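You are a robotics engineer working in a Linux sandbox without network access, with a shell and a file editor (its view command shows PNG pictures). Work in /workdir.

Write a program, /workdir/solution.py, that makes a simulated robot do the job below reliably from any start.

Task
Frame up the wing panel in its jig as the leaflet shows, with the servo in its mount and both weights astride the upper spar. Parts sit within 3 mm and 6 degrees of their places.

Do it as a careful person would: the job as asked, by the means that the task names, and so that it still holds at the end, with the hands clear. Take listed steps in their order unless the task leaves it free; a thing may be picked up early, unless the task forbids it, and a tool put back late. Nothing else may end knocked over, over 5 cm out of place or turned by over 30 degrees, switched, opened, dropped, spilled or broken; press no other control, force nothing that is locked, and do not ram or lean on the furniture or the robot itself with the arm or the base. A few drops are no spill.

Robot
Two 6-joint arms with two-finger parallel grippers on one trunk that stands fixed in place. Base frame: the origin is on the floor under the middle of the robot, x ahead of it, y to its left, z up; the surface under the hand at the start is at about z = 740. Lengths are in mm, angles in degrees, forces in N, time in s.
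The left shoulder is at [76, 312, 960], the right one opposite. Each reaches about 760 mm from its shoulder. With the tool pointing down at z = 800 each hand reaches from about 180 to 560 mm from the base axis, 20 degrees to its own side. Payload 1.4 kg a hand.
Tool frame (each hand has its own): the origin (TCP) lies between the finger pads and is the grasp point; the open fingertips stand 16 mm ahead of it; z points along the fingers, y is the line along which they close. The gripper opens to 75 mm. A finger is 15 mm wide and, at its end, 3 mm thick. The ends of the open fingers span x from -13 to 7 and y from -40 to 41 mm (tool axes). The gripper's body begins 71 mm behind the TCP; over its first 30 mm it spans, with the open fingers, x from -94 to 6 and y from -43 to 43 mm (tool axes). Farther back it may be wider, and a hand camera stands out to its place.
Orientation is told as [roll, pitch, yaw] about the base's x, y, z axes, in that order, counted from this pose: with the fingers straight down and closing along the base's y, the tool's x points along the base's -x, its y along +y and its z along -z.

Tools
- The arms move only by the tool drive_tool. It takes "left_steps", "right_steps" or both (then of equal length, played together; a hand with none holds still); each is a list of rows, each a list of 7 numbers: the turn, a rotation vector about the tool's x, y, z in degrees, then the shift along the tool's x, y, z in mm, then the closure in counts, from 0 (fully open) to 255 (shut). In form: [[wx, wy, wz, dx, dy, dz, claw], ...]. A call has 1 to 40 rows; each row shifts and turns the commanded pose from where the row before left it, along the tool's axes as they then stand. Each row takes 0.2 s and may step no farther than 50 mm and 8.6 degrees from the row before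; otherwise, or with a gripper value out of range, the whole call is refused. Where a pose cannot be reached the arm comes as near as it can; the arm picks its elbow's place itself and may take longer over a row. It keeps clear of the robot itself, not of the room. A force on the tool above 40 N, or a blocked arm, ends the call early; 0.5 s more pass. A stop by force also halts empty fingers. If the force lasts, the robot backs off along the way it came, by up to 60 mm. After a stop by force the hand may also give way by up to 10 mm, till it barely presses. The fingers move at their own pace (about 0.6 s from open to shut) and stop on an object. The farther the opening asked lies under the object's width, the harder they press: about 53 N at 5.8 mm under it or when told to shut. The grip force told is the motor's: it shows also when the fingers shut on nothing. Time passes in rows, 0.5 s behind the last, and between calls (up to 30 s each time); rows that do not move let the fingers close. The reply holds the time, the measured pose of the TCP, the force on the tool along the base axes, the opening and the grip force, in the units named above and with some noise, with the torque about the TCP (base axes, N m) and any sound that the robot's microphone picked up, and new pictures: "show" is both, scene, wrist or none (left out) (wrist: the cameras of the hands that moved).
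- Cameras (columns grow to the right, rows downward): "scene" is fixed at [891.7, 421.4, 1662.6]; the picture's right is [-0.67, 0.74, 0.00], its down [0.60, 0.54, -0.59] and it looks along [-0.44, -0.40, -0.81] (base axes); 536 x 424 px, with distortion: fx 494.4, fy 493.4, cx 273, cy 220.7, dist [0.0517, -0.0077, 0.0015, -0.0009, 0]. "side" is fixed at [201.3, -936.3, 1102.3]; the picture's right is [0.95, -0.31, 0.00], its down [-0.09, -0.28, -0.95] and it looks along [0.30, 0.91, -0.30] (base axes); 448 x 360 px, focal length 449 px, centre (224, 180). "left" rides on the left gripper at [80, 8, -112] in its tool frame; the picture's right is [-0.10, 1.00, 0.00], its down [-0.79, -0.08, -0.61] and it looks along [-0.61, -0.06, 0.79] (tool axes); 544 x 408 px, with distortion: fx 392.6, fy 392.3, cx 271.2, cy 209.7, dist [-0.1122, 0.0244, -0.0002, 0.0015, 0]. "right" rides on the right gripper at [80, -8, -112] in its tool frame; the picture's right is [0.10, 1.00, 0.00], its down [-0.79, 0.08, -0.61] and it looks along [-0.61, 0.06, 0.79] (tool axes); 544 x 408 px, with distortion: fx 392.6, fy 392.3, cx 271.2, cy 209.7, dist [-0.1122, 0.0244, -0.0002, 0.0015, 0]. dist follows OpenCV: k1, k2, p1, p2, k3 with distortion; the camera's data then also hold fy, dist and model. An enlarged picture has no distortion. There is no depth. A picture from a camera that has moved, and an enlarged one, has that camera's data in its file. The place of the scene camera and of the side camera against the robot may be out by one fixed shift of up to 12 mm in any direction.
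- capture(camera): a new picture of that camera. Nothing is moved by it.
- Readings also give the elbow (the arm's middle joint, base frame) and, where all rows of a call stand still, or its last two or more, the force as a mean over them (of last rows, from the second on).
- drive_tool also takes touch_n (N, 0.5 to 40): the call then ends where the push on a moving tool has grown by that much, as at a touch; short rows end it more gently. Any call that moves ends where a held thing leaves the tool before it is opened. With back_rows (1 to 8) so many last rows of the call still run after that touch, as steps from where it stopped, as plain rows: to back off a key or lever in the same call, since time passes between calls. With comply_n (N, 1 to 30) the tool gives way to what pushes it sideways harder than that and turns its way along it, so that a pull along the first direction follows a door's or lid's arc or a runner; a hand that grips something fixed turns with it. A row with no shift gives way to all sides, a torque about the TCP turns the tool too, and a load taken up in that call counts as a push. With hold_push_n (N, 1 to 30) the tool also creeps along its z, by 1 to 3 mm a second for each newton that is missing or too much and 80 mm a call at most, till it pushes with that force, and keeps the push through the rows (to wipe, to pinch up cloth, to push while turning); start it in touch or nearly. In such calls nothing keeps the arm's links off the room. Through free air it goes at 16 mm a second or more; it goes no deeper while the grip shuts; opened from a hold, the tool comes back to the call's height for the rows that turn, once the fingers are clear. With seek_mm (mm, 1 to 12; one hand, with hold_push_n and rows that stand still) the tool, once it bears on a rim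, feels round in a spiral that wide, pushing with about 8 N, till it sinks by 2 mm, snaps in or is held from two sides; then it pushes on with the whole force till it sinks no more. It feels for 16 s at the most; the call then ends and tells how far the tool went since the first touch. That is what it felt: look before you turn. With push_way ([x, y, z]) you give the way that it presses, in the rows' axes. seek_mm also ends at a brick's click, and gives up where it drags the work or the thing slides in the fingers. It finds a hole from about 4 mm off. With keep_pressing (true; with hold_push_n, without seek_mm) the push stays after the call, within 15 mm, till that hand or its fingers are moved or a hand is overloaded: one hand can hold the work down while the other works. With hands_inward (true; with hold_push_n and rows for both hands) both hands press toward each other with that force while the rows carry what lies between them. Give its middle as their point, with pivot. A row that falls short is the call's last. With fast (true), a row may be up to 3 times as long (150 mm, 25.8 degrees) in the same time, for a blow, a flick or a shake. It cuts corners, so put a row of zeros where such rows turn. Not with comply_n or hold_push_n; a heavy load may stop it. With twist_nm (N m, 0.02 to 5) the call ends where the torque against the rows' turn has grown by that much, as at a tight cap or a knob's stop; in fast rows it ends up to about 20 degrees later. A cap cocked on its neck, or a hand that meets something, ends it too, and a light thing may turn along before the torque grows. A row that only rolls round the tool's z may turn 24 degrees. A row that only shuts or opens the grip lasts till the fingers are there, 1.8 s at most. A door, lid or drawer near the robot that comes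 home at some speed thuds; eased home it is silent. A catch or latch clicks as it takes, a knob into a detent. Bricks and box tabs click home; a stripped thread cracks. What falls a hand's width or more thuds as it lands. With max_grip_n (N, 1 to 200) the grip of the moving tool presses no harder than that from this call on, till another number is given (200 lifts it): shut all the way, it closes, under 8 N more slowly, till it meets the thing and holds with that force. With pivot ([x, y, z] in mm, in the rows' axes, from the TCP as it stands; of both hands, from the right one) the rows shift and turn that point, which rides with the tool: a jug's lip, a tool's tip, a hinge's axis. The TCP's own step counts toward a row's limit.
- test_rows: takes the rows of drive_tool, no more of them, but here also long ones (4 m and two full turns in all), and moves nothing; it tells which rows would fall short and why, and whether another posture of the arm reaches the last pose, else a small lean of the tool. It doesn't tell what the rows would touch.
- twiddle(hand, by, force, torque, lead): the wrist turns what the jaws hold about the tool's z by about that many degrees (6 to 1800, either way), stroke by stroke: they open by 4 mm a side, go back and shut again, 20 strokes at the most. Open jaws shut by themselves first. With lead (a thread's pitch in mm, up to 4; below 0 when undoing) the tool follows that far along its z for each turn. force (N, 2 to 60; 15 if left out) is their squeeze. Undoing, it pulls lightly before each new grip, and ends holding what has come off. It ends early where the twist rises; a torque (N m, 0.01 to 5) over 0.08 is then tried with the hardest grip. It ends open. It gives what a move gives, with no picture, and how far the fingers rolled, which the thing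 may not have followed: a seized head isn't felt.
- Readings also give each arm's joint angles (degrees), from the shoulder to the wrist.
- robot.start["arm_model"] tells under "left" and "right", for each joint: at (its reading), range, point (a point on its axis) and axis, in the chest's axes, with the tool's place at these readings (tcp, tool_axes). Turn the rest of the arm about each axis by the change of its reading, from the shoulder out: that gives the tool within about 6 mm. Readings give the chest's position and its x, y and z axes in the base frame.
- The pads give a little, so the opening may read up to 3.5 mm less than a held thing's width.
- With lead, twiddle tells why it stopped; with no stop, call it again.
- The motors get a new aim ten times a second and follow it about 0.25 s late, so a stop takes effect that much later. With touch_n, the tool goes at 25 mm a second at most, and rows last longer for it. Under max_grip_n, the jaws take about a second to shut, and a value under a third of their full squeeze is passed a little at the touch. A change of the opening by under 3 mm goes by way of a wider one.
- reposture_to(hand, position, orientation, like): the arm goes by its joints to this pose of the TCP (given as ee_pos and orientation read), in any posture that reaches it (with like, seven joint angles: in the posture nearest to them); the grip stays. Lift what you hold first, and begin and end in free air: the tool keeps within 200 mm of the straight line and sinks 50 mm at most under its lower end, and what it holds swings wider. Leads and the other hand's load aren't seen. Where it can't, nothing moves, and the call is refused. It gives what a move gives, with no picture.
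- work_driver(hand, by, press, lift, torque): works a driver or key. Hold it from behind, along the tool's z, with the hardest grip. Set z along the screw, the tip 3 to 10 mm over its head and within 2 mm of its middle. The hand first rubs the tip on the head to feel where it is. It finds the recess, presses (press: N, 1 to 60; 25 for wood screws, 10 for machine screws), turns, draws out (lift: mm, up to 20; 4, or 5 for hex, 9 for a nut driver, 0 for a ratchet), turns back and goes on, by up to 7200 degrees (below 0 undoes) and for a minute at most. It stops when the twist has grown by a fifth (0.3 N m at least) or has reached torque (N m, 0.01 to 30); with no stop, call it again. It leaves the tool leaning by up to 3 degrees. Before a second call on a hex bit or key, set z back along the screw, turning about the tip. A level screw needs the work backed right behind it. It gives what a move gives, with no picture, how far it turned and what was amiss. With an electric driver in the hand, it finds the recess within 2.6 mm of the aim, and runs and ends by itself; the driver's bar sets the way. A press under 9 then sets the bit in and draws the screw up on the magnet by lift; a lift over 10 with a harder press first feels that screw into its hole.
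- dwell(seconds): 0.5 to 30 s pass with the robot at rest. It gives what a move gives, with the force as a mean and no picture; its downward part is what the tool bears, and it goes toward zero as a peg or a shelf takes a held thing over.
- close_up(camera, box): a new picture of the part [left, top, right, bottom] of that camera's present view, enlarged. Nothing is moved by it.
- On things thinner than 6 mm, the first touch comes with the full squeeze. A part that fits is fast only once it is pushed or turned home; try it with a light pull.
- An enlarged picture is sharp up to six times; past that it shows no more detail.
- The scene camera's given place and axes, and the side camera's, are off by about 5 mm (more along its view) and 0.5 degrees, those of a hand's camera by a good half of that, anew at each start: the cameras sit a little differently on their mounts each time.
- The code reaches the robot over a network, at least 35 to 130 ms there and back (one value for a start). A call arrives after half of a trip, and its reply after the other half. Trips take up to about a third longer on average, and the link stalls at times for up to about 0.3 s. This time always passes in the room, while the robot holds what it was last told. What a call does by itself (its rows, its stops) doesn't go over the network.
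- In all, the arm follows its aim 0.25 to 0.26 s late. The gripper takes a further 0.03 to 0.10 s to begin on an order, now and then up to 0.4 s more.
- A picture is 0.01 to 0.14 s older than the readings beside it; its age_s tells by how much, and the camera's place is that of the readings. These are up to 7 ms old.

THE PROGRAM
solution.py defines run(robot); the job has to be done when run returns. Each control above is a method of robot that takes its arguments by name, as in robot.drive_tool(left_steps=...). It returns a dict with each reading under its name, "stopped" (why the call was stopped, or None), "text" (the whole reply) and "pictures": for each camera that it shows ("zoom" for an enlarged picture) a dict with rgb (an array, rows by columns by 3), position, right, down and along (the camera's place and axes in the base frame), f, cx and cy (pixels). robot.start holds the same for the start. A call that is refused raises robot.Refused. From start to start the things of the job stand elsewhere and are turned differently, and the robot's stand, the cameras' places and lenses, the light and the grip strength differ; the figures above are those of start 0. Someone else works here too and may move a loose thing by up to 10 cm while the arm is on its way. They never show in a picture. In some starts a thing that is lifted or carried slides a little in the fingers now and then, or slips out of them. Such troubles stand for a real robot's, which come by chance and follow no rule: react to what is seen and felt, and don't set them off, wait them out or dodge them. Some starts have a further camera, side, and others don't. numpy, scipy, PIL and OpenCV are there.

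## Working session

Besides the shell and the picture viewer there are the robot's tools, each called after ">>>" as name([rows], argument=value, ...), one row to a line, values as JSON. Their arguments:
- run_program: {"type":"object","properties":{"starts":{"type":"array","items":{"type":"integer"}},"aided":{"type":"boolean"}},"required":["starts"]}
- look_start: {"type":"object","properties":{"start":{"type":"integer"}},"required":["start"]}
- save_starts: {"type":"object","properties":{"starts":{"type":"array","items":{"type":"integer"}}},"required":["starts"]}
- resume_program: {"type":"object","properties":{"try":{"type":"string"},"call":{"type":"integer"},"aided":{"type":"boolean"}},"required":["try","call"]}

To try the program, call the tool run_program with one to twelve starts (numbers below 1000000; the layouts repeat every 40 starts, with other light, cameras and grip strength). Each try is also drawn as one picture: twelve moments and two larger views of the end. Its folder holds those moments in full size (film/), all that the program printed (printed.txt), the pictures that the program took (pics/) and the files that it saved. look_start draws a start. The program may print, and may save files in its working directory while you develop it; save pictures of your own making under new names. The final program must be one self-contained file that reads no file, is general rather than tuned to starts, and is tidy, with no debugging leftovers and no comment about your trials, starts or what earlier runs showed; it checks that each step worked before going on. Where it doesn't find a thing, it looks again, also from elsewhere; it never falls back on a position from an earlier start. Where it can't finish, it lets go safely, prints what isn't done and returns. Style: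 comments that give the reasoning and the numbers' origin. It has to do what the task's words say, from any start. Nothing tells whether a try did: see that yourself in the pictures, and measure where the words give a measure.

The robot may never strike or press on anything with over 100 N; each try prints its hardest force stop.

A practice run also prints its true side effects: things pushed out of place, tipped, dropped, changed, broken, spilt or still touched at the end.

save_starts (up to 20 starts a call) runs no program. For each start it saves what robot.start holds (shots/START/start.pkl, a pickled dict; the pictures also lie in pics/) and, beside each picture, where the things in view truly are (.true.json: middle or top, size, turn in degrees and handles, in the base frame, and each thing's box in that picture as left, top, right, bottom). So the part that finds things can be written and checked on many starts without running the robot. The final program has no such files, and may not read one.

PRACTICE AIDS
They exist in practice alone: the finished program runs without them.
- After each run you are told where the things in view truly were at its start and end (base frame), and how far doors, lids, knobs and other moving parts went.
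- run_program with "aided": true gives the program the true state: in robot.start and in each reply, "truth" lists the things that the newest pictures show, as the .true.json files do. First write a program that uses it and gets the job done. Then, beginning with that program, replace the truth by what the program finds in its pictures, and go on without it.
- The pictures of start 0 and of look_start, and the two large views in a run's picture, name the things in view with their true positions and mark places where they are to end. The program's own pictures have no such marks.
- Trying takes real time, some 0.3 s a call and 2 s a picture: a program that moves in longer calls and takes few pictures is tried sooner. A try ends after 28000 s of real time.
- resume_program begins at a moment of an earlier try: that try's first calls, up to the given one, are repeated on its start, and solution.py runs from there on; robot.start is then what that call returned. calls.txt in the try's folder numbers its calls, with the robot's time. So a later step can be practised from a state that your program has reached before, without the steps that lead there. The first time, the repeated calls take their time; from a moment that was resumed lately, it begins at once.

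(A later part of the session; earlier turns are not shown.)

```bash
cd /workdir; cat src/70_planning.py src/80_handling.py
```

```text
# ======================================================================================
# Planning: which hand grips where, and where a part is set down in between if it must be.
# ======================================================================================

class Place:
    """A pose for a part.

    rise: how far over it the part is lined up, 3 mm clear of what guides it in.
    tipped: the pose that the part drops into from here, if it is let go on an edge.
    snug: it is a close fit in both x and y, without a chamfer.
    """

    def __init__(self, T, rise, guided=True, tipped=None, snug=False):
        self.T, self.rise, self.guided, self.tipped, self.snug = T, rise, guided, tipped, snug

    def ways(self, kind):
        return [self] + [Place(self.T @ at(yaw=180), self.rise, self.guided, snug=self.snug)] * kind.reversible

    def holds(self, thing, aside=2., above=1.6):
        """Whether the part sits here, with a third of the allowed 3 mm and 6 degrees to spare."""
        kind, T = thing.kind, thing.where()
        for way in self.ways(kind):
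            misses = apply(T, kind.corners) - apply(way.T, kind.corners)
            if (np.linalg.norm(misses.mean(0)[:2]) < aside and abs(misses[:, 2].mean()) < above
                    and abs(misses[:, 2]).max() < above + .9 and gap(T, way.T)[1] < 4):
                return True
        return False

    def still_holds(self, thing):
        """For a second look at a part that was in; two looks differ by up to 0.5 mm."""
        return self.holds(thing, 2.5, 2.)

    def has_caught(self, thing):
        """Whether a held part is so far between its guides that it will drop home, should the fingers be in the way."""
        return self.holds(thing, 3, np.clip(self.rise - 6, 1.6, 4))


class Station:
    """What it costs each hand to take or leave a part with each grasp at one place."""

    def __init__(self, relief, kind, place):
        self.relief, self.kind, self.place, self.T = relief, kind, place, place.T
        self.rooms, self.eases = {}, {}

    def upright(self, grasp):
        """Whether the tool comes enough from above, and closes about level."""
        _, closing, pointing = self.T[2, :3] @ grasp.tool[:3, :3]
        return pointing < -np.cos(50 * DEG) and abs(closing) < np.sin(38 * DEG)

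    def room(self, grasp):
        """The cost of the fingers' nearness to other things, and by how much they can open."""
        if grasp not in self.rooms:
            tool = self.T @ grasp.tool

            def clear(spare, margin, height=-.1):
                points = FINGER_POINTS + np.sign(FINGER_POINTS) * (0, (grasp.width + spare) / 2, 0)
                return self.relief.clearance(apply(tool, points), margin) > height

            self.rooms[grasp] = np.inf, 0.
            if clear(-.6, 0) and self.relief.clearance(apply(tool, BODY_POINTS), 10) > 3:
                cost = 4 * (not clear(-.6, 0, .9)) + 1.5 * (not clear(0, 1.5, .9)) + 1.5 * (not clear(0, 2.5, 2.9))
                self.rooms[grasp] = cost, next((spare for spare in (16, 12, 8, 5) if clear(spare, 1.5)), 4)
        return self.rooms[grasp]

    def taking(self, grasp):
        cost, spare = self.room(grasp)
        return cost + (16 - spare) / 5 + 6 * (spare < 8)

    def leaving(self, grasp):
        cost, spare = self.room(grasp)
        drop = 0 if self.place.tipped is None else gap(self.T, self.place.tipped)[1]
        return cost + max(10 - spare, 0) / 2 + drop / 10

    def ease(self, arm, grasp):
        """The cost of nearness to the arm's limits, there and at the height of travel."""
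        if (arm, grasp) not in self.eases:
            tool = self.T @ grasp.tool
            ease = arm.ease(tool)
            if ease > 1:
                ease = min(ease, arm.ease(shifted(tool, UP * (SAFE_Z + 10 - min(self.T[2, 3], 20)))) + 3)
            self.eases[arm, grasp] = 12 / (ease + 1) if ease > 1 else np.inf
        return self.eases[arm, grasp]


class Move:
    """One hand takes a part with one grasp from one station to another."""

    def __init__(self, cost=np.inf, arm=None, grasp=None, start=None, end=None):
        self.cost, self.arm, self.grasp = cost, arm, grasp
        if grasp is not None:
            self.origin, self.place = start.place, end.place
            self.opening = grasp.width + max(start.room(grasp)[1], 8)
            self.parting = grasp.width + max(end.room(grasp)[1], 5)


class Planner(Finder):
    def __init__(self, robot):
        super().__init__(robot)
        self.tried = []                    # the moves of the present step

    def doubt(self, start, arm, grasp):
        """If the part is back where a move began, that move has failed, and those like it may fail too."""
        return sum(2 + 2 * (move.arm is arm) for move in self.tried
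                   if gap(move.origin.T, start.T)[0] < 8 and gap(move.grasp.tool, grasp.tool)[1] < 20)

    def direct(self, start, ends, limit=np.inf):
        """The cheapest move under a limit from a station to any of some others."""
        best = Move(limit)
        for grasp, end in product(filter(start.upright, start.kind.grasps), ends):
            if grasp.cost < best.cost and end.upright(grasp) and grasp.cost + start.taking(grasp) < best.cost:
                for arm in self.arms:
                    cost = grasp.cost + self.doubt(start, arm, grasp) + start.taking(grasp) + start.ease(arm, grasp)
                    cost += end.leaving(grasp) if cost < best.cost else np.inf
                    cost += end.ease(arm, grasp) if cost < best.cost else np.inf
                    if cost < best.cost:
                        best = Move(cost, arm, grasp, start, end)
        return best

    def toward(self, start, ends, stops):
        """The first move toward any of the ends: direct if that is easy, else by way of a stop."""
        best = self.direct(start, ends)
        cheapest = best.cost
        for stop in stops:
            if cheapest < 12:
                break
            first = self.direct(start, [stop], cheapest - 4)
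            if first.grasp is not None:
                onward = self.direct(stop, ends, cheapest - 3 - first.cost)
                if onward.grasp is not None:
                    best, cheapest = first, first.cost + onward.cost + 3
        return best

    def free(self, places, berth, thing):
        others = [other for other in self.things if other.T is not None and other is not thing]
        points = np.vstack([apply(other.T, [*other.kind.outline, other.kind.middle]) for other in others])
        return [place for place in places if np.linalg.norm((points - place.T[:3, 3])[:, :2], axis=1).min() > berth]

    def on_mat(self, thing, rests, tips=()):
        """Places for a block on the free mat in front of the jig, on each of its rests, and tipped by some angles."""
        kind, own = thing.kind, thing.T[1, 3]
        spots = self.free([Place(at(-150, y, MAT_Z), 0) for y in range(-165, 350, 30)], 55, thing)
        spots = dict.fromkeys(min(spots, key=lambda spot: abs(spot.T[1, 3] - y))
                              for y in (-15, -105, own / 2, own) if spots)

        def standing(spot, yaw, turned):
            turned = turned @ at(*-kind.middle)
            return spot.T @ at(z=-apply(turned, kind.solid.corners)[:, 2].min(), yaw=yaw) @ turned

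        places = []
        for spot, yaw, rest in product(spots, (0, 180, 90, -90, 45, -45, 135, -135), rests):
            flat, (long, wide, high) = standing(spot, yaw, rest), abs(rest[:3, :3]) @ kind.size
            places.append(Place(flat, 7, False))
            for tip, (roll, pitch, base) in product(tips, ((1, 0, wide), (0, 1, long))):
                if abs(tip) * DEG < .8 * np.arctan2(base, high):       # so that it falls back, not over
                    places.append(Place(standing(spot, yaw, at(roll=roll * tip, pitch=pitch * tip) @ rest), 7, False, flat))
        return places

    def stopovers(self, thing):
        """Free places where a part can stand upright between two grasps."""
        kind = thing.kind
        if isinstance(kind, Block):
            return self.on_mat(thing, kind.RESTS[:1])
        if isinstance(kind, Rib):
            slots = [at(0, y, 0) for y in SLOTS[1:-1]] + [at(RACK_X, y, MAT_Z) for y in RACK_SLOTS[:4]]
            ribs = [other.T for other in self.things if isinstance(other.kind, Rib) and other.T is not None]
            return [Place(T, 11) for T in slots if all(gap(T, other)[0] > 20 for other in ribs)]
        lanes = [Place(at(LANE_X, y, LANE_Z, yaw=yaw), 6, False) for y in LANES[1:5] for yaw in (90, -90)]
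        # The ribs' crowns are level behind the notch, or across it for a wide strip.
        crowns = [Place(at(SPAR_X + 11 * (kind.size[0] < 20), y, rib_height(SPAR_X), yaw=yaw), 6, False)
                  for y in (0, -38, -76, -114) for yaw in (0, 180)]
        return self.free(lanes, 15, thing) + crowns * all(t.placed for t in self.things if isinstance(t.kind, Rib))

    def plan(self, thing, place):
        """The next move toward a place; it has no grasp if there is none."""
        kind, reliefs = thing.kind, {}

        def stations(places):
            for place in places:
                spot = tuple(place.T[:2, 3].round(-1))
                reliefs[spot] = reliefs.get(spot) or self.relief(spot, thing)
                yield Station(reliefs[spot], kind, place)

        def stops(places):
            return stations(place for place in places if not place.holds(thing, 10, 5))

        start, = stations([Place(thing.T, 11, isinstance(kind, Rib))])
        best = self.toward(start, list(stations(place.ways(kind))), stops(self.stopovers(thing)))
        if isinstance(kind, Block):
            # Else it is stood up, or at least moved to where it is easier to grip.  One move turns it by
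            # 75 degrees at most, so it may be let go tipped and drop the rest of the way.
            lying = max(kind.RESTS, key=lambda rest: rest[2, :3] @ thing.T[2, :3])
            for rests in kind.RESTS[:1], kind.RESTS[1:5] if tilt(lying) > 135 else [], [lying]:
                if best.grasp is None:
                    ends = list(stops(self.on_mat(thing, rests, (17, -17, 34, -34))))
                    best = self.toward(start, ends, stops(self.on_mat(thing, [lying]) if tilt(lying) > 45 else []))
        return best


# ======================================================================================
# Picking up and putting in.
# ======================================================================================

PRESS = 4.                               # N: gets past the joints' friction and the chamfers, and harms nothing
RUB = 2.5                                # N with which a part bears on a rim while it is slid into the gap


class Handler(Planner):
    def pick(self, thing, move):
        arm, grasp, kind, planned = self.take_turn(move.arm), move.grasp, thing.kind, thing.T
        tips = np.array([apply(FINGERTIP, (x, y * move.opening / 2, 0)) for x in (-7, 7) for y in (-1, 1)])
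        rise = apply(thing.T, kind.solid.corners)[:, 2].max() + 10 - apply(thing.T @ grasp.tool, tips)[:, 2].min()
        arm.travel(shifted(thing.T @ grasp.tool, rise * UP), move.opening)
        for _ in range(5):
            shot = self.look(arm)          # a brown rib's shady side hardly shows, and the chest may hide a part
            if not self.locate(shot, thing, .35) and self.past_chest(shot.T, thing.middle()):
                thing.lose(thing.T)
                raise Trouble(f'the {kind.name} is not where it was')
            if gap(thing.T, planned)[0] > 15 or gap(thing.T, planned)[1] > 10:
                raise Trouble(f'the {kind.name} has moved')
            tool = thing.T @ grasp.tool
            off = tool[:3, 3] - arm.tool()[:3, 3]
            if abs(off[2]) < 1.5 and np.linalg.norm(off) < 2.5:
                break
            arm.follow(arm.route([shifted(tool, max(-off[2] - 3, 6) * UP), tool], 2.5))
        if self.relief(thing.middle(), thing).clearance(apply(tool, tips)) < 1.6 and not isinstance(kind, Block):
            arm.follow([arm.q] * 3, free=False, forces=[-UP * RUB] * 3)      # a low part is felt for on its ground
        arm.grip(45 if kind.kg else 25)    # N: firm on the brass, and sparing the balsa
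        if not grasp.fits(arm.opening):
            arm.release(max(move.opening, arm.opening + 6))
            if isinstance(kind, Block):    # it may lie otherwise than it seemed
                thing.lose()
            raise Trouble(f'the fingers did not close on the {kind.name}')
        move.origin.T = thing.T
        thing.T, thing.holder, arm.load, arm.move = inv(arm.tool()) @ thing.T, arm, thing, move
        thing.square()

    @staticmethod
    def misses(thing, place):
        """From where the part meets its guides to where it should."""
        return apply(place.T, thing.kind.guided) - apply(thing.where(), thing.kind.guided)

    def line_up(self, arm, place, height):
        """Comes down to a height over the place, and again from above until the readings say it is in line.

        Friction then holds each joint as it will on the rest of the way down.
        """
        thing = arm.load
        for attempt in range(4):
            over = shifted(place.T @ inv(thing.T), height * UP)
            arm.follow(arm.route([shifted(over, max(arm.tool()[2, 3] - over[2, 3] - 3, 6) * UP), over], 2))
            if attempt == 0:
                self.watch_load(arm, from_side=False)
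            if (abs(self.misses(thing, place)[:, :2]) * thing.kind.WEIGHTS).max() < (.9 if place.guided else 1.5):
                return

    @staticmethod
    def press_home(arm, place, path=(), forces=()):
        """Goes on from a path down to the place, presses, and eases off till the part just rests there."""
        thing = arm.load
        path = list(path) + arm.line(path[-1] if path else arm.q, place.T @ inv(thing.T), 1.8)
        first = forces[-1] if forces else 0 * UP
        forces = list(forces) + [first * (0, 0, 1)] * (len(path) - len(forces))
        presses = np.array([.4, .7, 1, 1, 1, .6, .25]) * PRESS + 9.81 * thing.kind.kg
        arm.follow(path + path[-1:] * len(presses), free=False, forces=forces + [-UP * press for press in presses])

    def nudge(self, arm, place):
        """Slides a part that stands on a rim toward its gap, with a push that grows till friction is overcome."""
        thing = arm.load
        miss = self.misses(thing, place).mean(0)
        way = miss * (*thing.kind.WEIGHTS, 0)
        way /= max(np.linalg.norm(way), .5)
        down = -UP * (RUB + 9.81 * thing.kind.kg)
        level, path, forces = shifted(place.T, -miss[2] * UP), [arm.q], []
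        for share, swing in zip(np.linspace(0, 1, 13), [0, 0, 0, 1, 0, -1, 0, 1, 0, -1, 0, 1, 0]):
            path += arm.line(path[-1], level @ at(yaw=swing * share * thing.kind.SWING) @ inv(thing.T), 20)
            forces.append(down + way * RUB * share)
        self.press_home(arm, place, path[1:], forces)

    def tilt_in(self, arm, place):
        """Enters a snug place corner first.  Its walls line the part up as it is pushed against them and righted."""
        thing, rim = arm.load, shifted(place.T, (place.rise - 3) * UP)
        corners = thing.kind.solid.corners
        half = abs(corners[corners[:, 2] == 0]).max(0)

        def entering(way, lift, aside, depth):
            """The low corner lies aside of its own and under the rim, with the far edges lifted over it."""
            vector = np.cross(UP, way * lift / np.maximum(2 * half, 1))
            return shifted(swung(rim, rim[:3, 3] + way * half, vector), -way * aside - depth * UP)

        # Rows of lift, aside, depth, push and press.  A lift of 3.3 mm catches the walls; more would wedge the servo.
        stages = (3.3, 3, -4, 0, 0), (3.3, 3, 2, 0, RUB), (3.3, .5, 3, RUB, RUB), (0, 0, 5, RUB, RUB)
        # It leans toward the nose, where the ribs' walls are higher, and to the side that suits the arm.
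        way = max(np.array([(-1., 1, 0), (-1, -1, 0)]), key=lambda way: arm.ease(entering(way, 3.3, 3, 0) @ inv(thing.T)))
        below = rim[2, 3] + 6 - thing.where()[2, 3]
        if below > 0:                      # straight out before it is tilted again
            arm.slide(shifted(arm.tool(), below * UP))
        self.line_up(arm, Place(entering(way, 3.3, 3, 0), 0, False), 4)
        path, forces = [arm.q], []
        for first, last in zip(stages, stages[1:]):
            for *stage, push, press in np.linspace(first, last, 7)[1:]:
                path += arm.line(path[-1], entering(way, *stage) @ inv(thing.T), 20)
                forces.append(way * push - UP * press)
        self.press_home(arm, place, path[1:], forces)

    @staticmethod
    def level_spar(arm, place):
        """A rib may roll the lower spar onto an edge.  Drawn across it, the rib's flat underside rolls it back."""
        stages = (0, 17, 0), (-9, 17, 0), (-9, 13, RUB), (-14, 8, RUB), (-14, 17, 0)      # x, z and press
        path, forces = [arm.q], []
        for x, z, press in stages:
            path += arm.line(path[-1], place.T @ at(x, 0, z) @ inv(arm.load.T), 1. if press else 3.)
            forces += [-UP * press] * (len(path) - 1 - len(forces))
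        arm.follow(path[1:], free=False, forces=forces)

    def is_home(self, arm, place):
        self.watch_load(arm)
        return place.has_caught(arm.load)

    def let_go(self, arm, opening):
        thing = arm.load
        thing.T, thing.holder = thing.where(), None
        arm.release(opening)

    def put(self, arm, place):
        """Puts the held part down; False, with the part still in the fingers, if it will not go in."""
        thing, over_fences = arm.load, FENCE_TOP + 3 - place.T[2, 3]
        arm.travel(shifted(place.T, max(place.rise + 10, over_fences + 8) * UP) @ inv(thing.T))
        self.watch_load(arm)
        if isinstance(thing.kind, Strip) and over_fences > place.rise + 3 and place.guided:
            self.line_up(arm, place, over_fences)
        for _ in range(4):
            if place.snug:
                self.tilt_in(arm, place)
            else:
                self.line_up(arm, place, place.rise)
                self.press_home(arm, place)
            if not place.guided or self.is_home(arm, place):
                break
            self.nudge(arm, place)
            if self.is_home(arm, place):
                break
            if isinstance(thing.kind, Rib) and 3.5 < thing.where()[2, 3] < 7:      # in the clips, but not on the plate
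                self.level_spar(arm, place)
        else:
            return False
        self.let_go(arm, arm.move.parting)
        return True

    def give_back(self, arm):
        """Sets the held part down where it was picked up, by the readings alone."""
        thing, origin = arm.load, arm.move.origin.T
        if isinstance(thing.kind, Block):  # a false sighting in the fingers may be what went wrong
            thing.T = inv(arm.move.grasp.tool)
        arm.travel(shifted(origin, 25 * UP) @ inv(thing.T))
        self.press_home(arm, arm.move.origin)
        self.let_go(arm, arm.move.opening)
        thing.lose(origin)

    def check(self, arm, thing, place):
        """Looks at where a part has come to lie: from the side with the other hand, else from closer by."""
        if self.locate_at(self.look_on(arm, thing), thing, place) and place.holds(thing):
            return
        if not any(self.locate_at(self.look_over(thing, again), thing, place) for again in (False, True)):
            thing.lose()
```

```bash
cd /workdir; cat src/90_job.py src/35_kinds.py src/30_models.py
```

```text
# ======================================================================================
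# The job, in the leaflet's order.
# ======================================================================================

def rib_steps(kind, slots):
    """Far slots come first, so that the near ones are still free for handing a rib from one arm to the other."""
    return [(f'{kind.name} in slot {slot}', kind, Place(at(0, SLOTS[slot - 1], 0), 11)) for slot in slots]


STEPS = [('lower spar', SPRUCE_SPAR, Place(at(SPAR_X, 0, 0), 9)),
         *rib_steps(BROWN_RIB, (1, 2)), *rib_steps(ORANGE_RIB, (6, 5)), *rib_steps(BALSA_RIB, (9, 8, 7, 4, 3)),
         # Its rounded nose finds the stops, so it is aimed a little toward them.
         ('leading edge', LEADING_EDGE, Place(at(-82, 0, 0), 16)),
         ('trailing edge', TRAILING_EDGE, Place(at(88.5, 0, 0), 11)),
         ('front carbon spar', CARBON_SPAR, Place(at(CARBON_X[0], 0, NOTCH_FLOORS[CARBON_X[0]]), 10.5)),
         ('rear carbon spar', CARBON_SPAR, Place(at(CARBON_X[1], 0, NOTCH_FLOORS[CARBON_X[1]]), 10)),
         ('upper spar', SPRUCE_SPAR, Place(at(SPAR_X, 0, NOTCH_FLOORS[SPAR_X]), 11)),
         ('servo mount', MOUNT, Place(at(RECESS_X, -19, 10), 11.5, snug=True)),
         ('servo', SERVO, Place(at(RECESS_X, -19, 5.7), 18.5, snug=True)),
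         ('weight by the root', WEIGHT, Place(at(SPAR_X, 95, 18), 13)),
         ('weight by the tip', WEIGHT, Place(at(SPAR_X, -133, 18), 13))]
# The trailing edge is first laid on the ribs' tails, where it tips to their slope.
ON_TAILS = Place(at(54, 0, rib_height(41)), 6, False, at(53.5, 0, rib_height(53.5), pitch=15.5))


class Job(Handler):
    def push_out(self, thing):
        """Pushes the trailing edge down the ribs' tails until it drops in between them and the stops.

        Its place lies too far out for an upright tool, and nothing there would guide it in from above.
        """
        start = apply(thing.T, thing.kind.corners)[:, 0].min() - 6
        for arm, y, lean in [(arm, y, lean) for lean in (-30, -40) for y in (-19, 19) for arm in self.arms[::-1]]:
            # The open fingers stand in two gaps between ribs and push with their far corners.
            first, last = (at(x, y, 10.5, pitch=lean) @ pose(TOOL_DOWN) @ at(6.5) @ inv(FINGERTIP) for x in (start, 78))
            if arm.ease(last) > 3:
                self.take_turn(arm).travel(shifted(first, 30 * UP), 73)
                self.look(arm)
                arm.slide(shifted(first, 27 * UP))
                arm.slide(first)
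                self.look(arm)
                arm.slide(first)
                arm.slide(last, 1.5, free=False)
                arm.slide(shifted(last, (-10, 0, 3)), free=False)
                arm.back_off()
                thing.T = at(88.5, 0, 0)
                return arm
        raise Missing('no hand reaches the trailing edge\'s place')

    def make_room(self, thing):
        """For a part that no hand can grip: moves a loose neighbour aside, or else has the part looked at afresh."""
        for other in self.things:
            if (isinstance(other.kind, Block) and other is not thing and other.T is not None and not other.placed
                    and np.linalg.norm(other.middle() - thing.middle()) < 70):
                for place in self.on_mat(other, other.kind.RESTS[:1])[:1]:
                    if self.plan(other, place).grasp is not None:
                        return self.advance(other, place)
        thing.lose()
        raise Trouble(f'no hand can grip the {thing.kind.name} as it seems to lie')

    def advance(self, thing, place):
        """One move of a part toward its place."""
        if any(arm.load not in (None, thing) for arm in self.arms):
            raise Trouble('a hand still holds another part')
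        if thing.holder is None:
            if thing.T is None and not self.find(thing):
                raise Missing(f'the {thing.kind.name} was not found')
            if isinstance(thing.kind, Block):      # its neighbours should be known before the fingers go down
                for other in self.things:
                    if other.T is None and isinstance(other.kind, Block) and not other.sought:
                        self.find(other)
            if thing.kind is TRAILING_EDGE and np.linalg.norm((thing.T[:3, 3] - (65, 0, 10)) / (30, 3, 12)) < 1:
                return self.check(self.push_out(thing), thing, place)
            move = self.plan(thing, ON_TAILS if thing.kind is TRAILING_EDGE else place)
            if move.grasp is None:
                return self.make_room(thing)
            self.tried.append(move)
            self.pick(thing, move)
        arm = thing.holder
        for target in arm.move.place, arm.move.origin:     # if it will not go in, it goes back for a new grasp
            if self.put(arm, target):
                arm.back_off()
                if target is arm.move.origin and isinstance(thing.kind, Block):      # it may lie otherwise than it seemed
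                    return thing.lose()
                if target.tipped is not None:
                    target, thing.T = Place(target.tipped, target.rise, False), target.tipped
                return self.check(arm, thing, target)
        raise Trouble(f'the {thing.kind.name} does not sit down')

    def recover(self, keep=None):
        """Lifts the hands.  A part that is still between the fingers is set down, unless it is the one to keep."""
        for arm in self.arms:
            thing = arm.load
            if thing is not None and not arm.move.grasp.fits(arm.opening):
                print(f'the {thing.kind.name} has left the fingers')
                thing.lose(*[end.T for end in (arm.move.place, arm.move.origin) if gap(end.T, thing.where())[0] < 60])
            try:
                if not arm.parked:
                    arm.slide(arm.raised(arm.tool()), 5)
                if arm.load not in (None, keep):
                    self.give_back(arm)
            except Trouble as trouble:
                print(trouble)

    def fitted(self, kind, place):
        return next((t for t in self.things if t.kind is kind and t.placed and place.still_holds(t)), None)

    def undone(self):
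        return [(name, kind, place) for name, kind, place in STEPS if not self.fitted(kind, place)]

    def is_pinned(self, thing):
        """Whether something lies on the part, and would be torn out with it.  Servo and weights are on top of all."""
        return thing.kind not in (SERVO, WEIGHT) and self.depth(thing, thing.T) > 5

    def install(self, kind, place):
        """False if the part is not in its place after six moves or tries."""
        spare = [thing for thing in self.things if thing.kind is kind and not thing.placed]
        thing = min(spare, key=lambda t: 1e4 if t.T is None else np.linalg.norm(t.T[:3, 3] - place.T[:3, 3]))
        for tries_left in range(6, -1, -1):
            if thing.T is not None and thing.holder is None:
                thing.placed = place.holds(thing)
                if thing.placed:
                    self.tried = []
                    return True
                if gap(thing.T, place.T)[0] < 10 and self.is_pinned(thing):
                    raise Missing(f'the {kind.name} is out of place under other parts')
            if tries_left:
                keep = thing if thing.holder is None and tries_left > 1 else None      # for one more try with this grasp
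                try:
                    self.advance(thing, place)
                except Missing:
                    raise
                except Trouble as trouble:
                    print(trouble)
                    self.recover(keep)
        print(f'the {kind.name} would not go in')
        return False

    def review(self):
        """Looks once more at every part that is in, since later work or someone else may have shifted it."""
        for _, kind, place in STEPS:
            thing = self.fitted(kind, place)
            if thing is not None and not self.is_pinned(thing):
                arm = self.right if place.T[1, 3] > 0 else self.left
                self.other(arm).park()
                self.check(arm, thing, place)
                thing.placed = thing.T is not None and place.still_holds(thing)

    def build(self):
        """Whenever a part will not go in, those before it are checked and, if need be, put in anew."""
        for _ in range(4):
            try:
                if len(self.things) < len(STEPS):
                    self.find_jig()
                    self.take_stock()
                for _, kind, place in self.undone():
                    if not self.install(kind, place):
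                        break
                self.review()
                if not self.undone():
                    return
            except Missing:
                raise
            except Trouble as trouble:
                print(trouble)
                self.recover()

    def withdraw(self):
        """Sets down what is held and takes the hands clear."""
        for _ in range(3):
            try:
                for arm in self.arms:
                    if arm.load is not None:
                        self.recover()
                    arm.park()
            except Trouble as trouble:
                print(trouble)


def run(robot):
    job = Job(robot)
    try:
        job.build()
    except (Trouble, robot.Refused) as trouble:
        print(trouble)
    finally:
        job.withdraw()
    undone = [name for name, _, _ in job.undone()]
    print('Not done: ' + ', '.join(undone) if undone else 'The panel is framed up.')

# ======================================================================================
# The kinds of parts: how each may be gripped, and how it may lie.
# ======================================================================================

class Grasp:
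    """The tool's pose in a part's frame, the width between the pads, and how second-rate it is."""

    def __init__(self, tool, width, cost):
        self.tool, self.width, self.cost = tool, width, cost

    def fits(self, opening):
        """The pads give, so the opening may read up to 3.5 mm too little."""
        return max(self.width - 4, 2) < opening < self.width + 2


def pinches(point, axis, width, cost, leans=range(-45, 46, 15), beyond=0.):
    """Grasps that close on a point along one of the part's axes, with the fingertips so far beyond it."""
    across = at(*point) @ dict(x=at(yaw=90), y=at(), z=at(roll=90))[axis]
    return [Grasp(across @ at(yaw=flip) @ at(pitch=lean) @ pose(TOOL_DOWN) @ at(z=beyond) @ inv(FINGERTIP),
                  width, cost + (min(abs(lean), 45) / 30) ** 2 * .6) for flip in (0, 180) for lean in leans]


class Kind:
    """hue: the name of its colour test.  reversible: it fits either way round.  kg: what the arm has to bear."""

    def __init__(self, name, solid, hue, grasps, reversible=False, kg=0., rounding=0., gloss=0.):
        self.name, self.solid, self.hue, self.reversible, self.kg = name, solid, hue, reversible, kg
        self.grasps, solid.rounding, solid.gloss = sorted(grasps, key=lambda grasp: grasp.cost), rounding, gloss
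        low, high = solid.corners.min(0), solid.corners.max(0)
        self.size, self.middle = high - low, (high + low) / 2
        self.corners = box(*zip(low, high), 'unknown').corners
        self.outline, self.surface = box(*zip(low, high), 'unknown').edge_points(20), solid.edge_points(self.size.max() / 150 + 1)
        self.guided = self.corners[:4]     # the points that meet the guides

    def differ(self, A, B, mm, degrees):
        """Whether two poses of such a part are further apart than this."""
        return (np.linalg.norm(apply(A, self.middle) - apply(B, self.middle)) > mm
                or min(gap(A @ at(yaw=yaw), B)[1] for yaw in {0, 180 * self.reversible}) > degrees)


class Rib(Kind):
    LYING = spread([2.5, .2, .5], [1.5, .5, .2])     # its play in a pair of clips
    SEATED = spread([2, .1, .3], [.5, .3, .15])      # and over the lower spar
    ASKEW = spread([6, 3, 2], [3, 2, 3])             # how far off it may be if it has not gone in
    GUESSED, GUESSES = spread(5, 4), 10              # how far off a guess from its outline is, and how many to try
    WEIGHTS = 1., .7                                 # how much a miss in x and y matters as it goes in
    SWING = 1.5                                      # degrees that move its far end across its guide
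    RESTS = at(), at(roll=90), at(roll=-90)
    SKEW = .2                                        # degrees by which it may lie askew between the pads

    def __init__(self, paint):
        # Held ahead of its middle, the nose is in the camera's view.  Beside a fence the grip must be shallow.
        grasps = [grasp for x, far in ((-28, 0), (-12, .3)) for z in (14, 17, 20, 23)
                  for grasp in pinches((x, 0, z), 'y', 4, far + ((z - 14) / 7) ** 2, range(-45, 16, 15))]
        super().__init__(paint + ' rib', rib_solid(paint), 'wood', grasps)
        self.guided = np.array([(-43., 0, 0), (55, 0, 0)])


class Strip(Kind):
    LYING = spread([.1, .5, .5], [1.5, 1.5, .3])
    SEATED = spread([.05, .5, .15], [.5, .6, .2])
    ASKEW = spread([1.2, 6, 1], 3)
    GUESSED, GUESSES = spread([.5, 2, 1.5], [3, 8, 1]), 6
    WEIGHTS = 1., .8
    SWING = .7
    RESTS = at(),
    SKEW = .5

    def __init__(self, name, outline, paint, shoulder, reversible=False):
        """shoulder: the height under which the pads must get on both sides, or the strip is squeezed out."""
        width, grasps = np.ptp(np.array(outline)[:, 0]), []
        for y, low, lean in product((-95, -57, -19, 19, 57, 95), (-4.5, -2, .1, 1.2, 3), range(-45, 46, 15)):
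            z = low + 6.5 * abs(np.sin(lean * DEG))      # low is the height of the fingers' lower corner
            bite = shoulder - (low + z) / 2
            if bite > 1:                   # the fingers go down between two ribs
                grasps += pinches((0, y, z), 'x', width, (y / 65) ** 2 + 5 / bite ** 2 + .15 * (z + 2), [lean])
        super().__init__(name, prism(outline, 1, -HALF_SPAN, HALF_SPAN, paint), 'dark' if paint == 'black' else 'wood',
                         grasps, reversible)


class Block(Kind):
    LYING = spread(1.5, 1.)
    SEATED = spread([.7, .7, 2], [.7, 1.2, .3])
    ASKEW = spread(6, 3.5)
    GUESSED, GUESSES = spread(6, 1.5), 10
    WEIGHTS = 1., 1.
    SWING = 3.
    RESTS = at(), at(pitch=90), at(pitch=-90), at(roll=90), at(roll=-90), at(roll=180)
    SKEW = 1.


def block_pinches(width, axis, points, beyonds):
    """Grasps from all round at (point, cost) pairs and (depth, cost) pairs; those in between serve in tight spots."""
    return [grasp for (point, cost), (beyond, more), odd in product(points, beyonds, (0, 1))
            for grasp in pinches(point, axis, width, cost + more + odd, range(5 * odd - 180, 180, 10), beyond)]


BALSA_RIB, BROWN_RIB, ORANGE_RIB = Rib('balsa'), Rib('brown'), Rib('orange')
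SPRUCE_SPAR = Strip('spruce spar', [(-4, 0), (4, 0), (4, 8), (-4, 8)], 'spruce', 8, reversible=True)
CARBON_SPAR = Strip('carbon spar', [(-3, 0), (3, 0), (3, 6), (-3, 6)], 'black', 6, reversible=True)
LEADING_EDGE = Strip('leading edge', [(-4, 0), (6, 0), (6, 12.6), (0, 10.2), (-4, 7.2), (-6, 3.5)], 'balsa', 3.5)
TRAILING_EDGE = Strip('trailing edge', [(-13, 0), (13, 0), (13, 1.8), (-13, 7.8)], 'balsa', 1.8)
# Grasps off the middle, and those from top to bottom, serve for a part that leans on the mat's edge or has fallen over.
MOUNT = Block('mount', mount_solid(), 'red', reversible=True, gloss=.45, grasps=(
    block_pinches(32, 'x', [((0, 0, 7), 0), ((0, -10, 7), 1.5), ((0, 10, 7), 1.5)], [(4, 0), (1, .7)])
    + block_pinches(42, 'y', [((0, 0, 9.5), 1), ((-9, 0, 9.5), 2.5), ((9, 0, 9.5), 2.5)], [(4, 0)])))
# In its mount the servo can only be held above its tabs.
SERVO = Block('servo', servo_solid(), 'dark', rounding=.3, gloss=.45, grasps=(
    [grasp for beyond, cost in ((9, 0), (3, .5), (1.5, 1.5)) for grasp in pinches((0, 0, 20), 'x', 12, cost, beyond=beyond)]
    + block_pinches(12, 'x', [((0, 0, 12), .5)], [(3, 0)])
    + block_pinches(32, 'y', [((0, 0, 16), 1), ((-4, 0, 16), 2), ((4, 0, 16), 2)], [(3.5, 0), (1.5, 3)])
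    + block_pinches(26.8, 'z', [((0, -2, 13.4), 3)], [(2, 0)])))
WEIGHT = Block('weight', weight_solid(), 'brass', reversible=True, kg=.19, rounding=.25, gloss=.45, grasps=(
    block_pinches(36, 'x', [((0, 0, 15), 0)], [(3, 0), (-3, 1.5)])
    + block_pinches(26, 'y', [((0, 0, 18), .3), ((-8, 0, 18), 2), ((8, 0, 18), 2)], [(4, 0)])
    + block_pinches(26, 'z', [((-11, 0, 13), 3), ((11, 0, 13), 3)], [(3, 0), (-3, 1.5)])))
KIT = {BALSA_RIB: 5, BROWN_RIB: 2, ORANGE_RIB: 2, SPRUCE_SPAR: 2, CARBON_SPAR: 2, LEADING_EDGE: 1, TRAILING_EDGE: 1,
       MOUNT: 1, SERVO: 1, WEIGHT: 2}

# ======================================================================================
# Models, measured from close-ups.  The jig's frame has its origin on the plate under the
# middle of the fifth rib, x along the chord toward the trailing edge, y toward the root.
# Each part is drawn as it lies in the finished panel, with its origin on its underside.
# ======================================================================================

SLOTS = 152 - 38. * np.arange(9)         # y of the nine ribs, from the root
SPAR_X, CARBON_X = -25., (-55., 32.)
MAT_Z, TABLE_Z = -14., -26.
TABLE_X, TABLE_Y = (-240., 175.), (-680., 640.)      # up to the leaflet, and to the wall at the root end
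RACK_X, RACK_SLOTS = 35., 201 + 28. * np.arange(9)     # the rack for ribs, on the mat beyond the root
LANE_X, LANE_Z, LANES = -35., -2., (-222., -259., -296., -333., -370., -414.)      # the rack for strips
HALF_SPAN, FENCE_TOP = 156., 26.


def clip(middle, inner, height):
    """The outlines of a clip's two jaws; their chamfers take a part that is up to 1.6 mm off."""
    jaw = (inner, 0), (inner + 5, 0), (inner + 5, height), (inner + 1.2, height), (inner, height - 2.5)
    return [[(middle + s * across, z) for across, z in jaw] for s in (-1, 1)]


def rib_clips(y, paint):
    return [prism(jaw, 0, x - 6, x + 6, paint) for jaw in clip(y, 2.4, 7.6) for x in (-43, 55)]


def jig_solid():
    """The jig and the two racks that are fixed beside it."""
    pieces = [box((-102, 122), (-175, 175), (MAT_Z, 0), 'plate'), box((-90, 110), (164.7, 172), (0, .1), 'red')]
    pieces += [jaw for y in SLOTS for jaw in rib_clips(y, 'blue')]
    pieces += [prism(jaw, 1, y - 6, y + 6, 'blue') for jaw in clip(SPAR_X, 4.4, 5.5) for y in (133, -95)]
    for s in (-1, 1):
        pieces += [box(x, (95 * s - 12, 95 * s + 12), (0, 6), 'blue') for x in ((-93.8, -87.8), (101.8, 107.8))]
        fence = (156.8, 0), (164.7, 0), (164.7, FENCE_TOP), (158.9, FENCE_TOP), (156.8, 19)
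        pieces.append(prism([(s * y, z) for y, z in fence], 0, -90, 110, 'spruce'))
        pieces.append(box((LANE_X + 100 * s - 6, LANE_X + 100 * s + 6), (-434, -205), (MAT_Z, LANE_Z), 'spruce'))
    pieces += [moved(jaw, at(RACK_X, 0, MAT_Z)) for y in RACK_SLOTS for jaw in rib_clips(y, 'spruce')]
    return union(pieces)


def mat_solid():
    mat = box((-200, 130), (-440, 450), (TABLE_Z, MAT_Z), 'brown')
    mat.paints[1] = PAINT['mat']
    return mat


RIB_TOP = np.array([(-75, 12.8), (-67, 18.7), (-58.4, 21.7), (-51.6, 24.3), (-40, 27.1), (-29.4, 27.6),
                    (-20.6, 27.6), (-5, 27), (15, 23.7), (28.6, 20.4), (35.4, 18.8), (75, 7.8)])
NOTCH_FLOORS = {CARBON_X[0]: 17.2, SPAR_X: 20., CARBON_X[1]: 13.7}
RECESS_X, RECESS_FLOOR = 5., 18.         # the orange ribs' seat for the mount


def rib_height(x):
    return np.interp(x, *RIB_TOP.T)


def rib_solid(paint):
    """Every notch is 0.8 mm wider than what goes into it."""
    cuts = [(x, 4.4 if x == SPAR_X else 3.4, floor) for x, floor in NOTCH_FLOORS.items()]
    cuts += [(RECESS_X, 16.4, RECESS_FLOOR)] * (paint == 'orange')
    pieces = [[(x, z)] for x, z in RIB_TOP if all(abs(x - middle) > half + .1 for middle, half, _ in cuts)]
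    for middle, half, floor in cuts:
        a, b = middle - half, middle + half
        pieces.append([(a, rib_height(a)), (a, floor), (b, floor), (b, rib_height(b))])
    under = [(75, 0), (SPAR_X + 4.4, 0), (SPAR_X + 4.4, 8.3), (SPAR_X - 4.4, 8.3), (SPAR_X - 4.4, 0), (-75, 0)]
    return prism(sum(sorted(pieces), []) + under, 1, -2, 2, paint)


def strip(outline, paint):
    return prism(outline, 1, -HALF_SPAN, HALF_SPAN, paint)


def mount_solid():
    """A flange 32 x 42 x 3 on a body 32 x 33 x 8, with a hole 12.8 x 23.8."""
    side = [(-16.5, 0), (16.5, 0), (16.5, 8), (21, 8), (21, 11), (-21, 11), (-21, 8), (-16.5, 8)]
    end = [(11.9, 0), (16.5, 0), (16.5, 8), (21, 8), (21, 11), (11.9, 11)]
    return union([prism(side, 0, *x, 'red') for x in ((-16, -6.4), (6.4, 16))]
                 + [prism([(s * y, z) for y, z in end], 0, -6.4, 6.4, 'red') for s in (-1, 1)])


def servo_solid():
    """Body, two tabs, the label, and the hub toward -y with its white horn."""
    hub = [(5.5 * np.cos(a), 5.5 * np.sin(a) - 5.7) for a in np.arange(12) * 30 * DEG]
    return union([box((-6, 6), (-11.5, 11.5), (0, 22.3), 'black'), prism(hub, 2, 22.3, 25.5, 'black'),
                  box((-2, 2), (-8.1, 7.1), (25.5, 26.8), 'white'),
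                  box((-6.05, -6), (-9.2, 9.2), (4, 10), 'spruce')]
                 + [box((-6, 6), y, (15.3, 16.8), 'black') for y in ((-16, -11.5), (11.5, 16))])


def weight_solid():
    """The chamfers of its groove look darker than the faces beside them."""
    side = (4.6, 10), (4.6, 1.6), (6.2, 0), (18, 0), (18, 26)
    weight = prism([*side, *[(-x, z) for x, z in side[::-1]]], 1, -13, 13, 'brass')
    weight.paints[abs(weight.normals[:, 0] * weight.normals[:, 2]) > .1] = PAINT['bevel']
    return weight


def fingers_solid(opening, paint='robot'):
    """The two fingers in the tool's frame: z, x from and to, and thickness, from the tip back."""
    rings = (16, -8, 5, 2.9), (-15.5, -29.5, 8.5, 6.1), (-57, -47, 9, 23)
    return union([loft([[(x, s * (opening / 2 + y), z) for x, y in ((b, 0), (b, t), (a, .8 * t), (a, 0))]
                        for z, a, b, t in rings], paint) for s in (-1, 1)])


JIG, MAT = jig_solid(), mat_solid()
CLIPS = np.array([(x, y + s, 5) for y in SLOTS for x in (-43, 55) for s in (-5, 5)]
                 + [(SPAR_X + s, y, 4) for y in (133, -95) for s in (-7, 7)]
                 + [(x, y, 4) for x in (-91, 105) for y in (-95, 95)])      # middles of the blue pieces
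CHEST_FRONT, CHEST_TOP = 157., 867.      # the plate that bears the shoulders (base frame), as test_rows bounds it
CHEST = box((-100, CHEST_FRONT + 8), (-465, 465), (800, CHEST_TOP), 'robot')
WRIST = union([box((-50, 12), (-72, 72), (-100, -56), 'robot'), box((-105, -50), (-50, 50), (-100, -62), 'robot'),
               box((-80, -8), (-36, 36), (-270, -100), 'robot')])
FINGERTIP = at(-1.5, 0, 16)              # the middle of the fingers' ends in the tool's frame
FINGER_POINTS = fingers_solid(1e-3).edge_points(1.5)
BODY_POINTS = union([WRIST, box((70, 106), (-22, 22), (-141, -105), 'robot')]).edge_points(25)     # with the camera
HAND_OUTLINE = np.vstack([fingers_solid(50).corners, BODY_POINTS])
```

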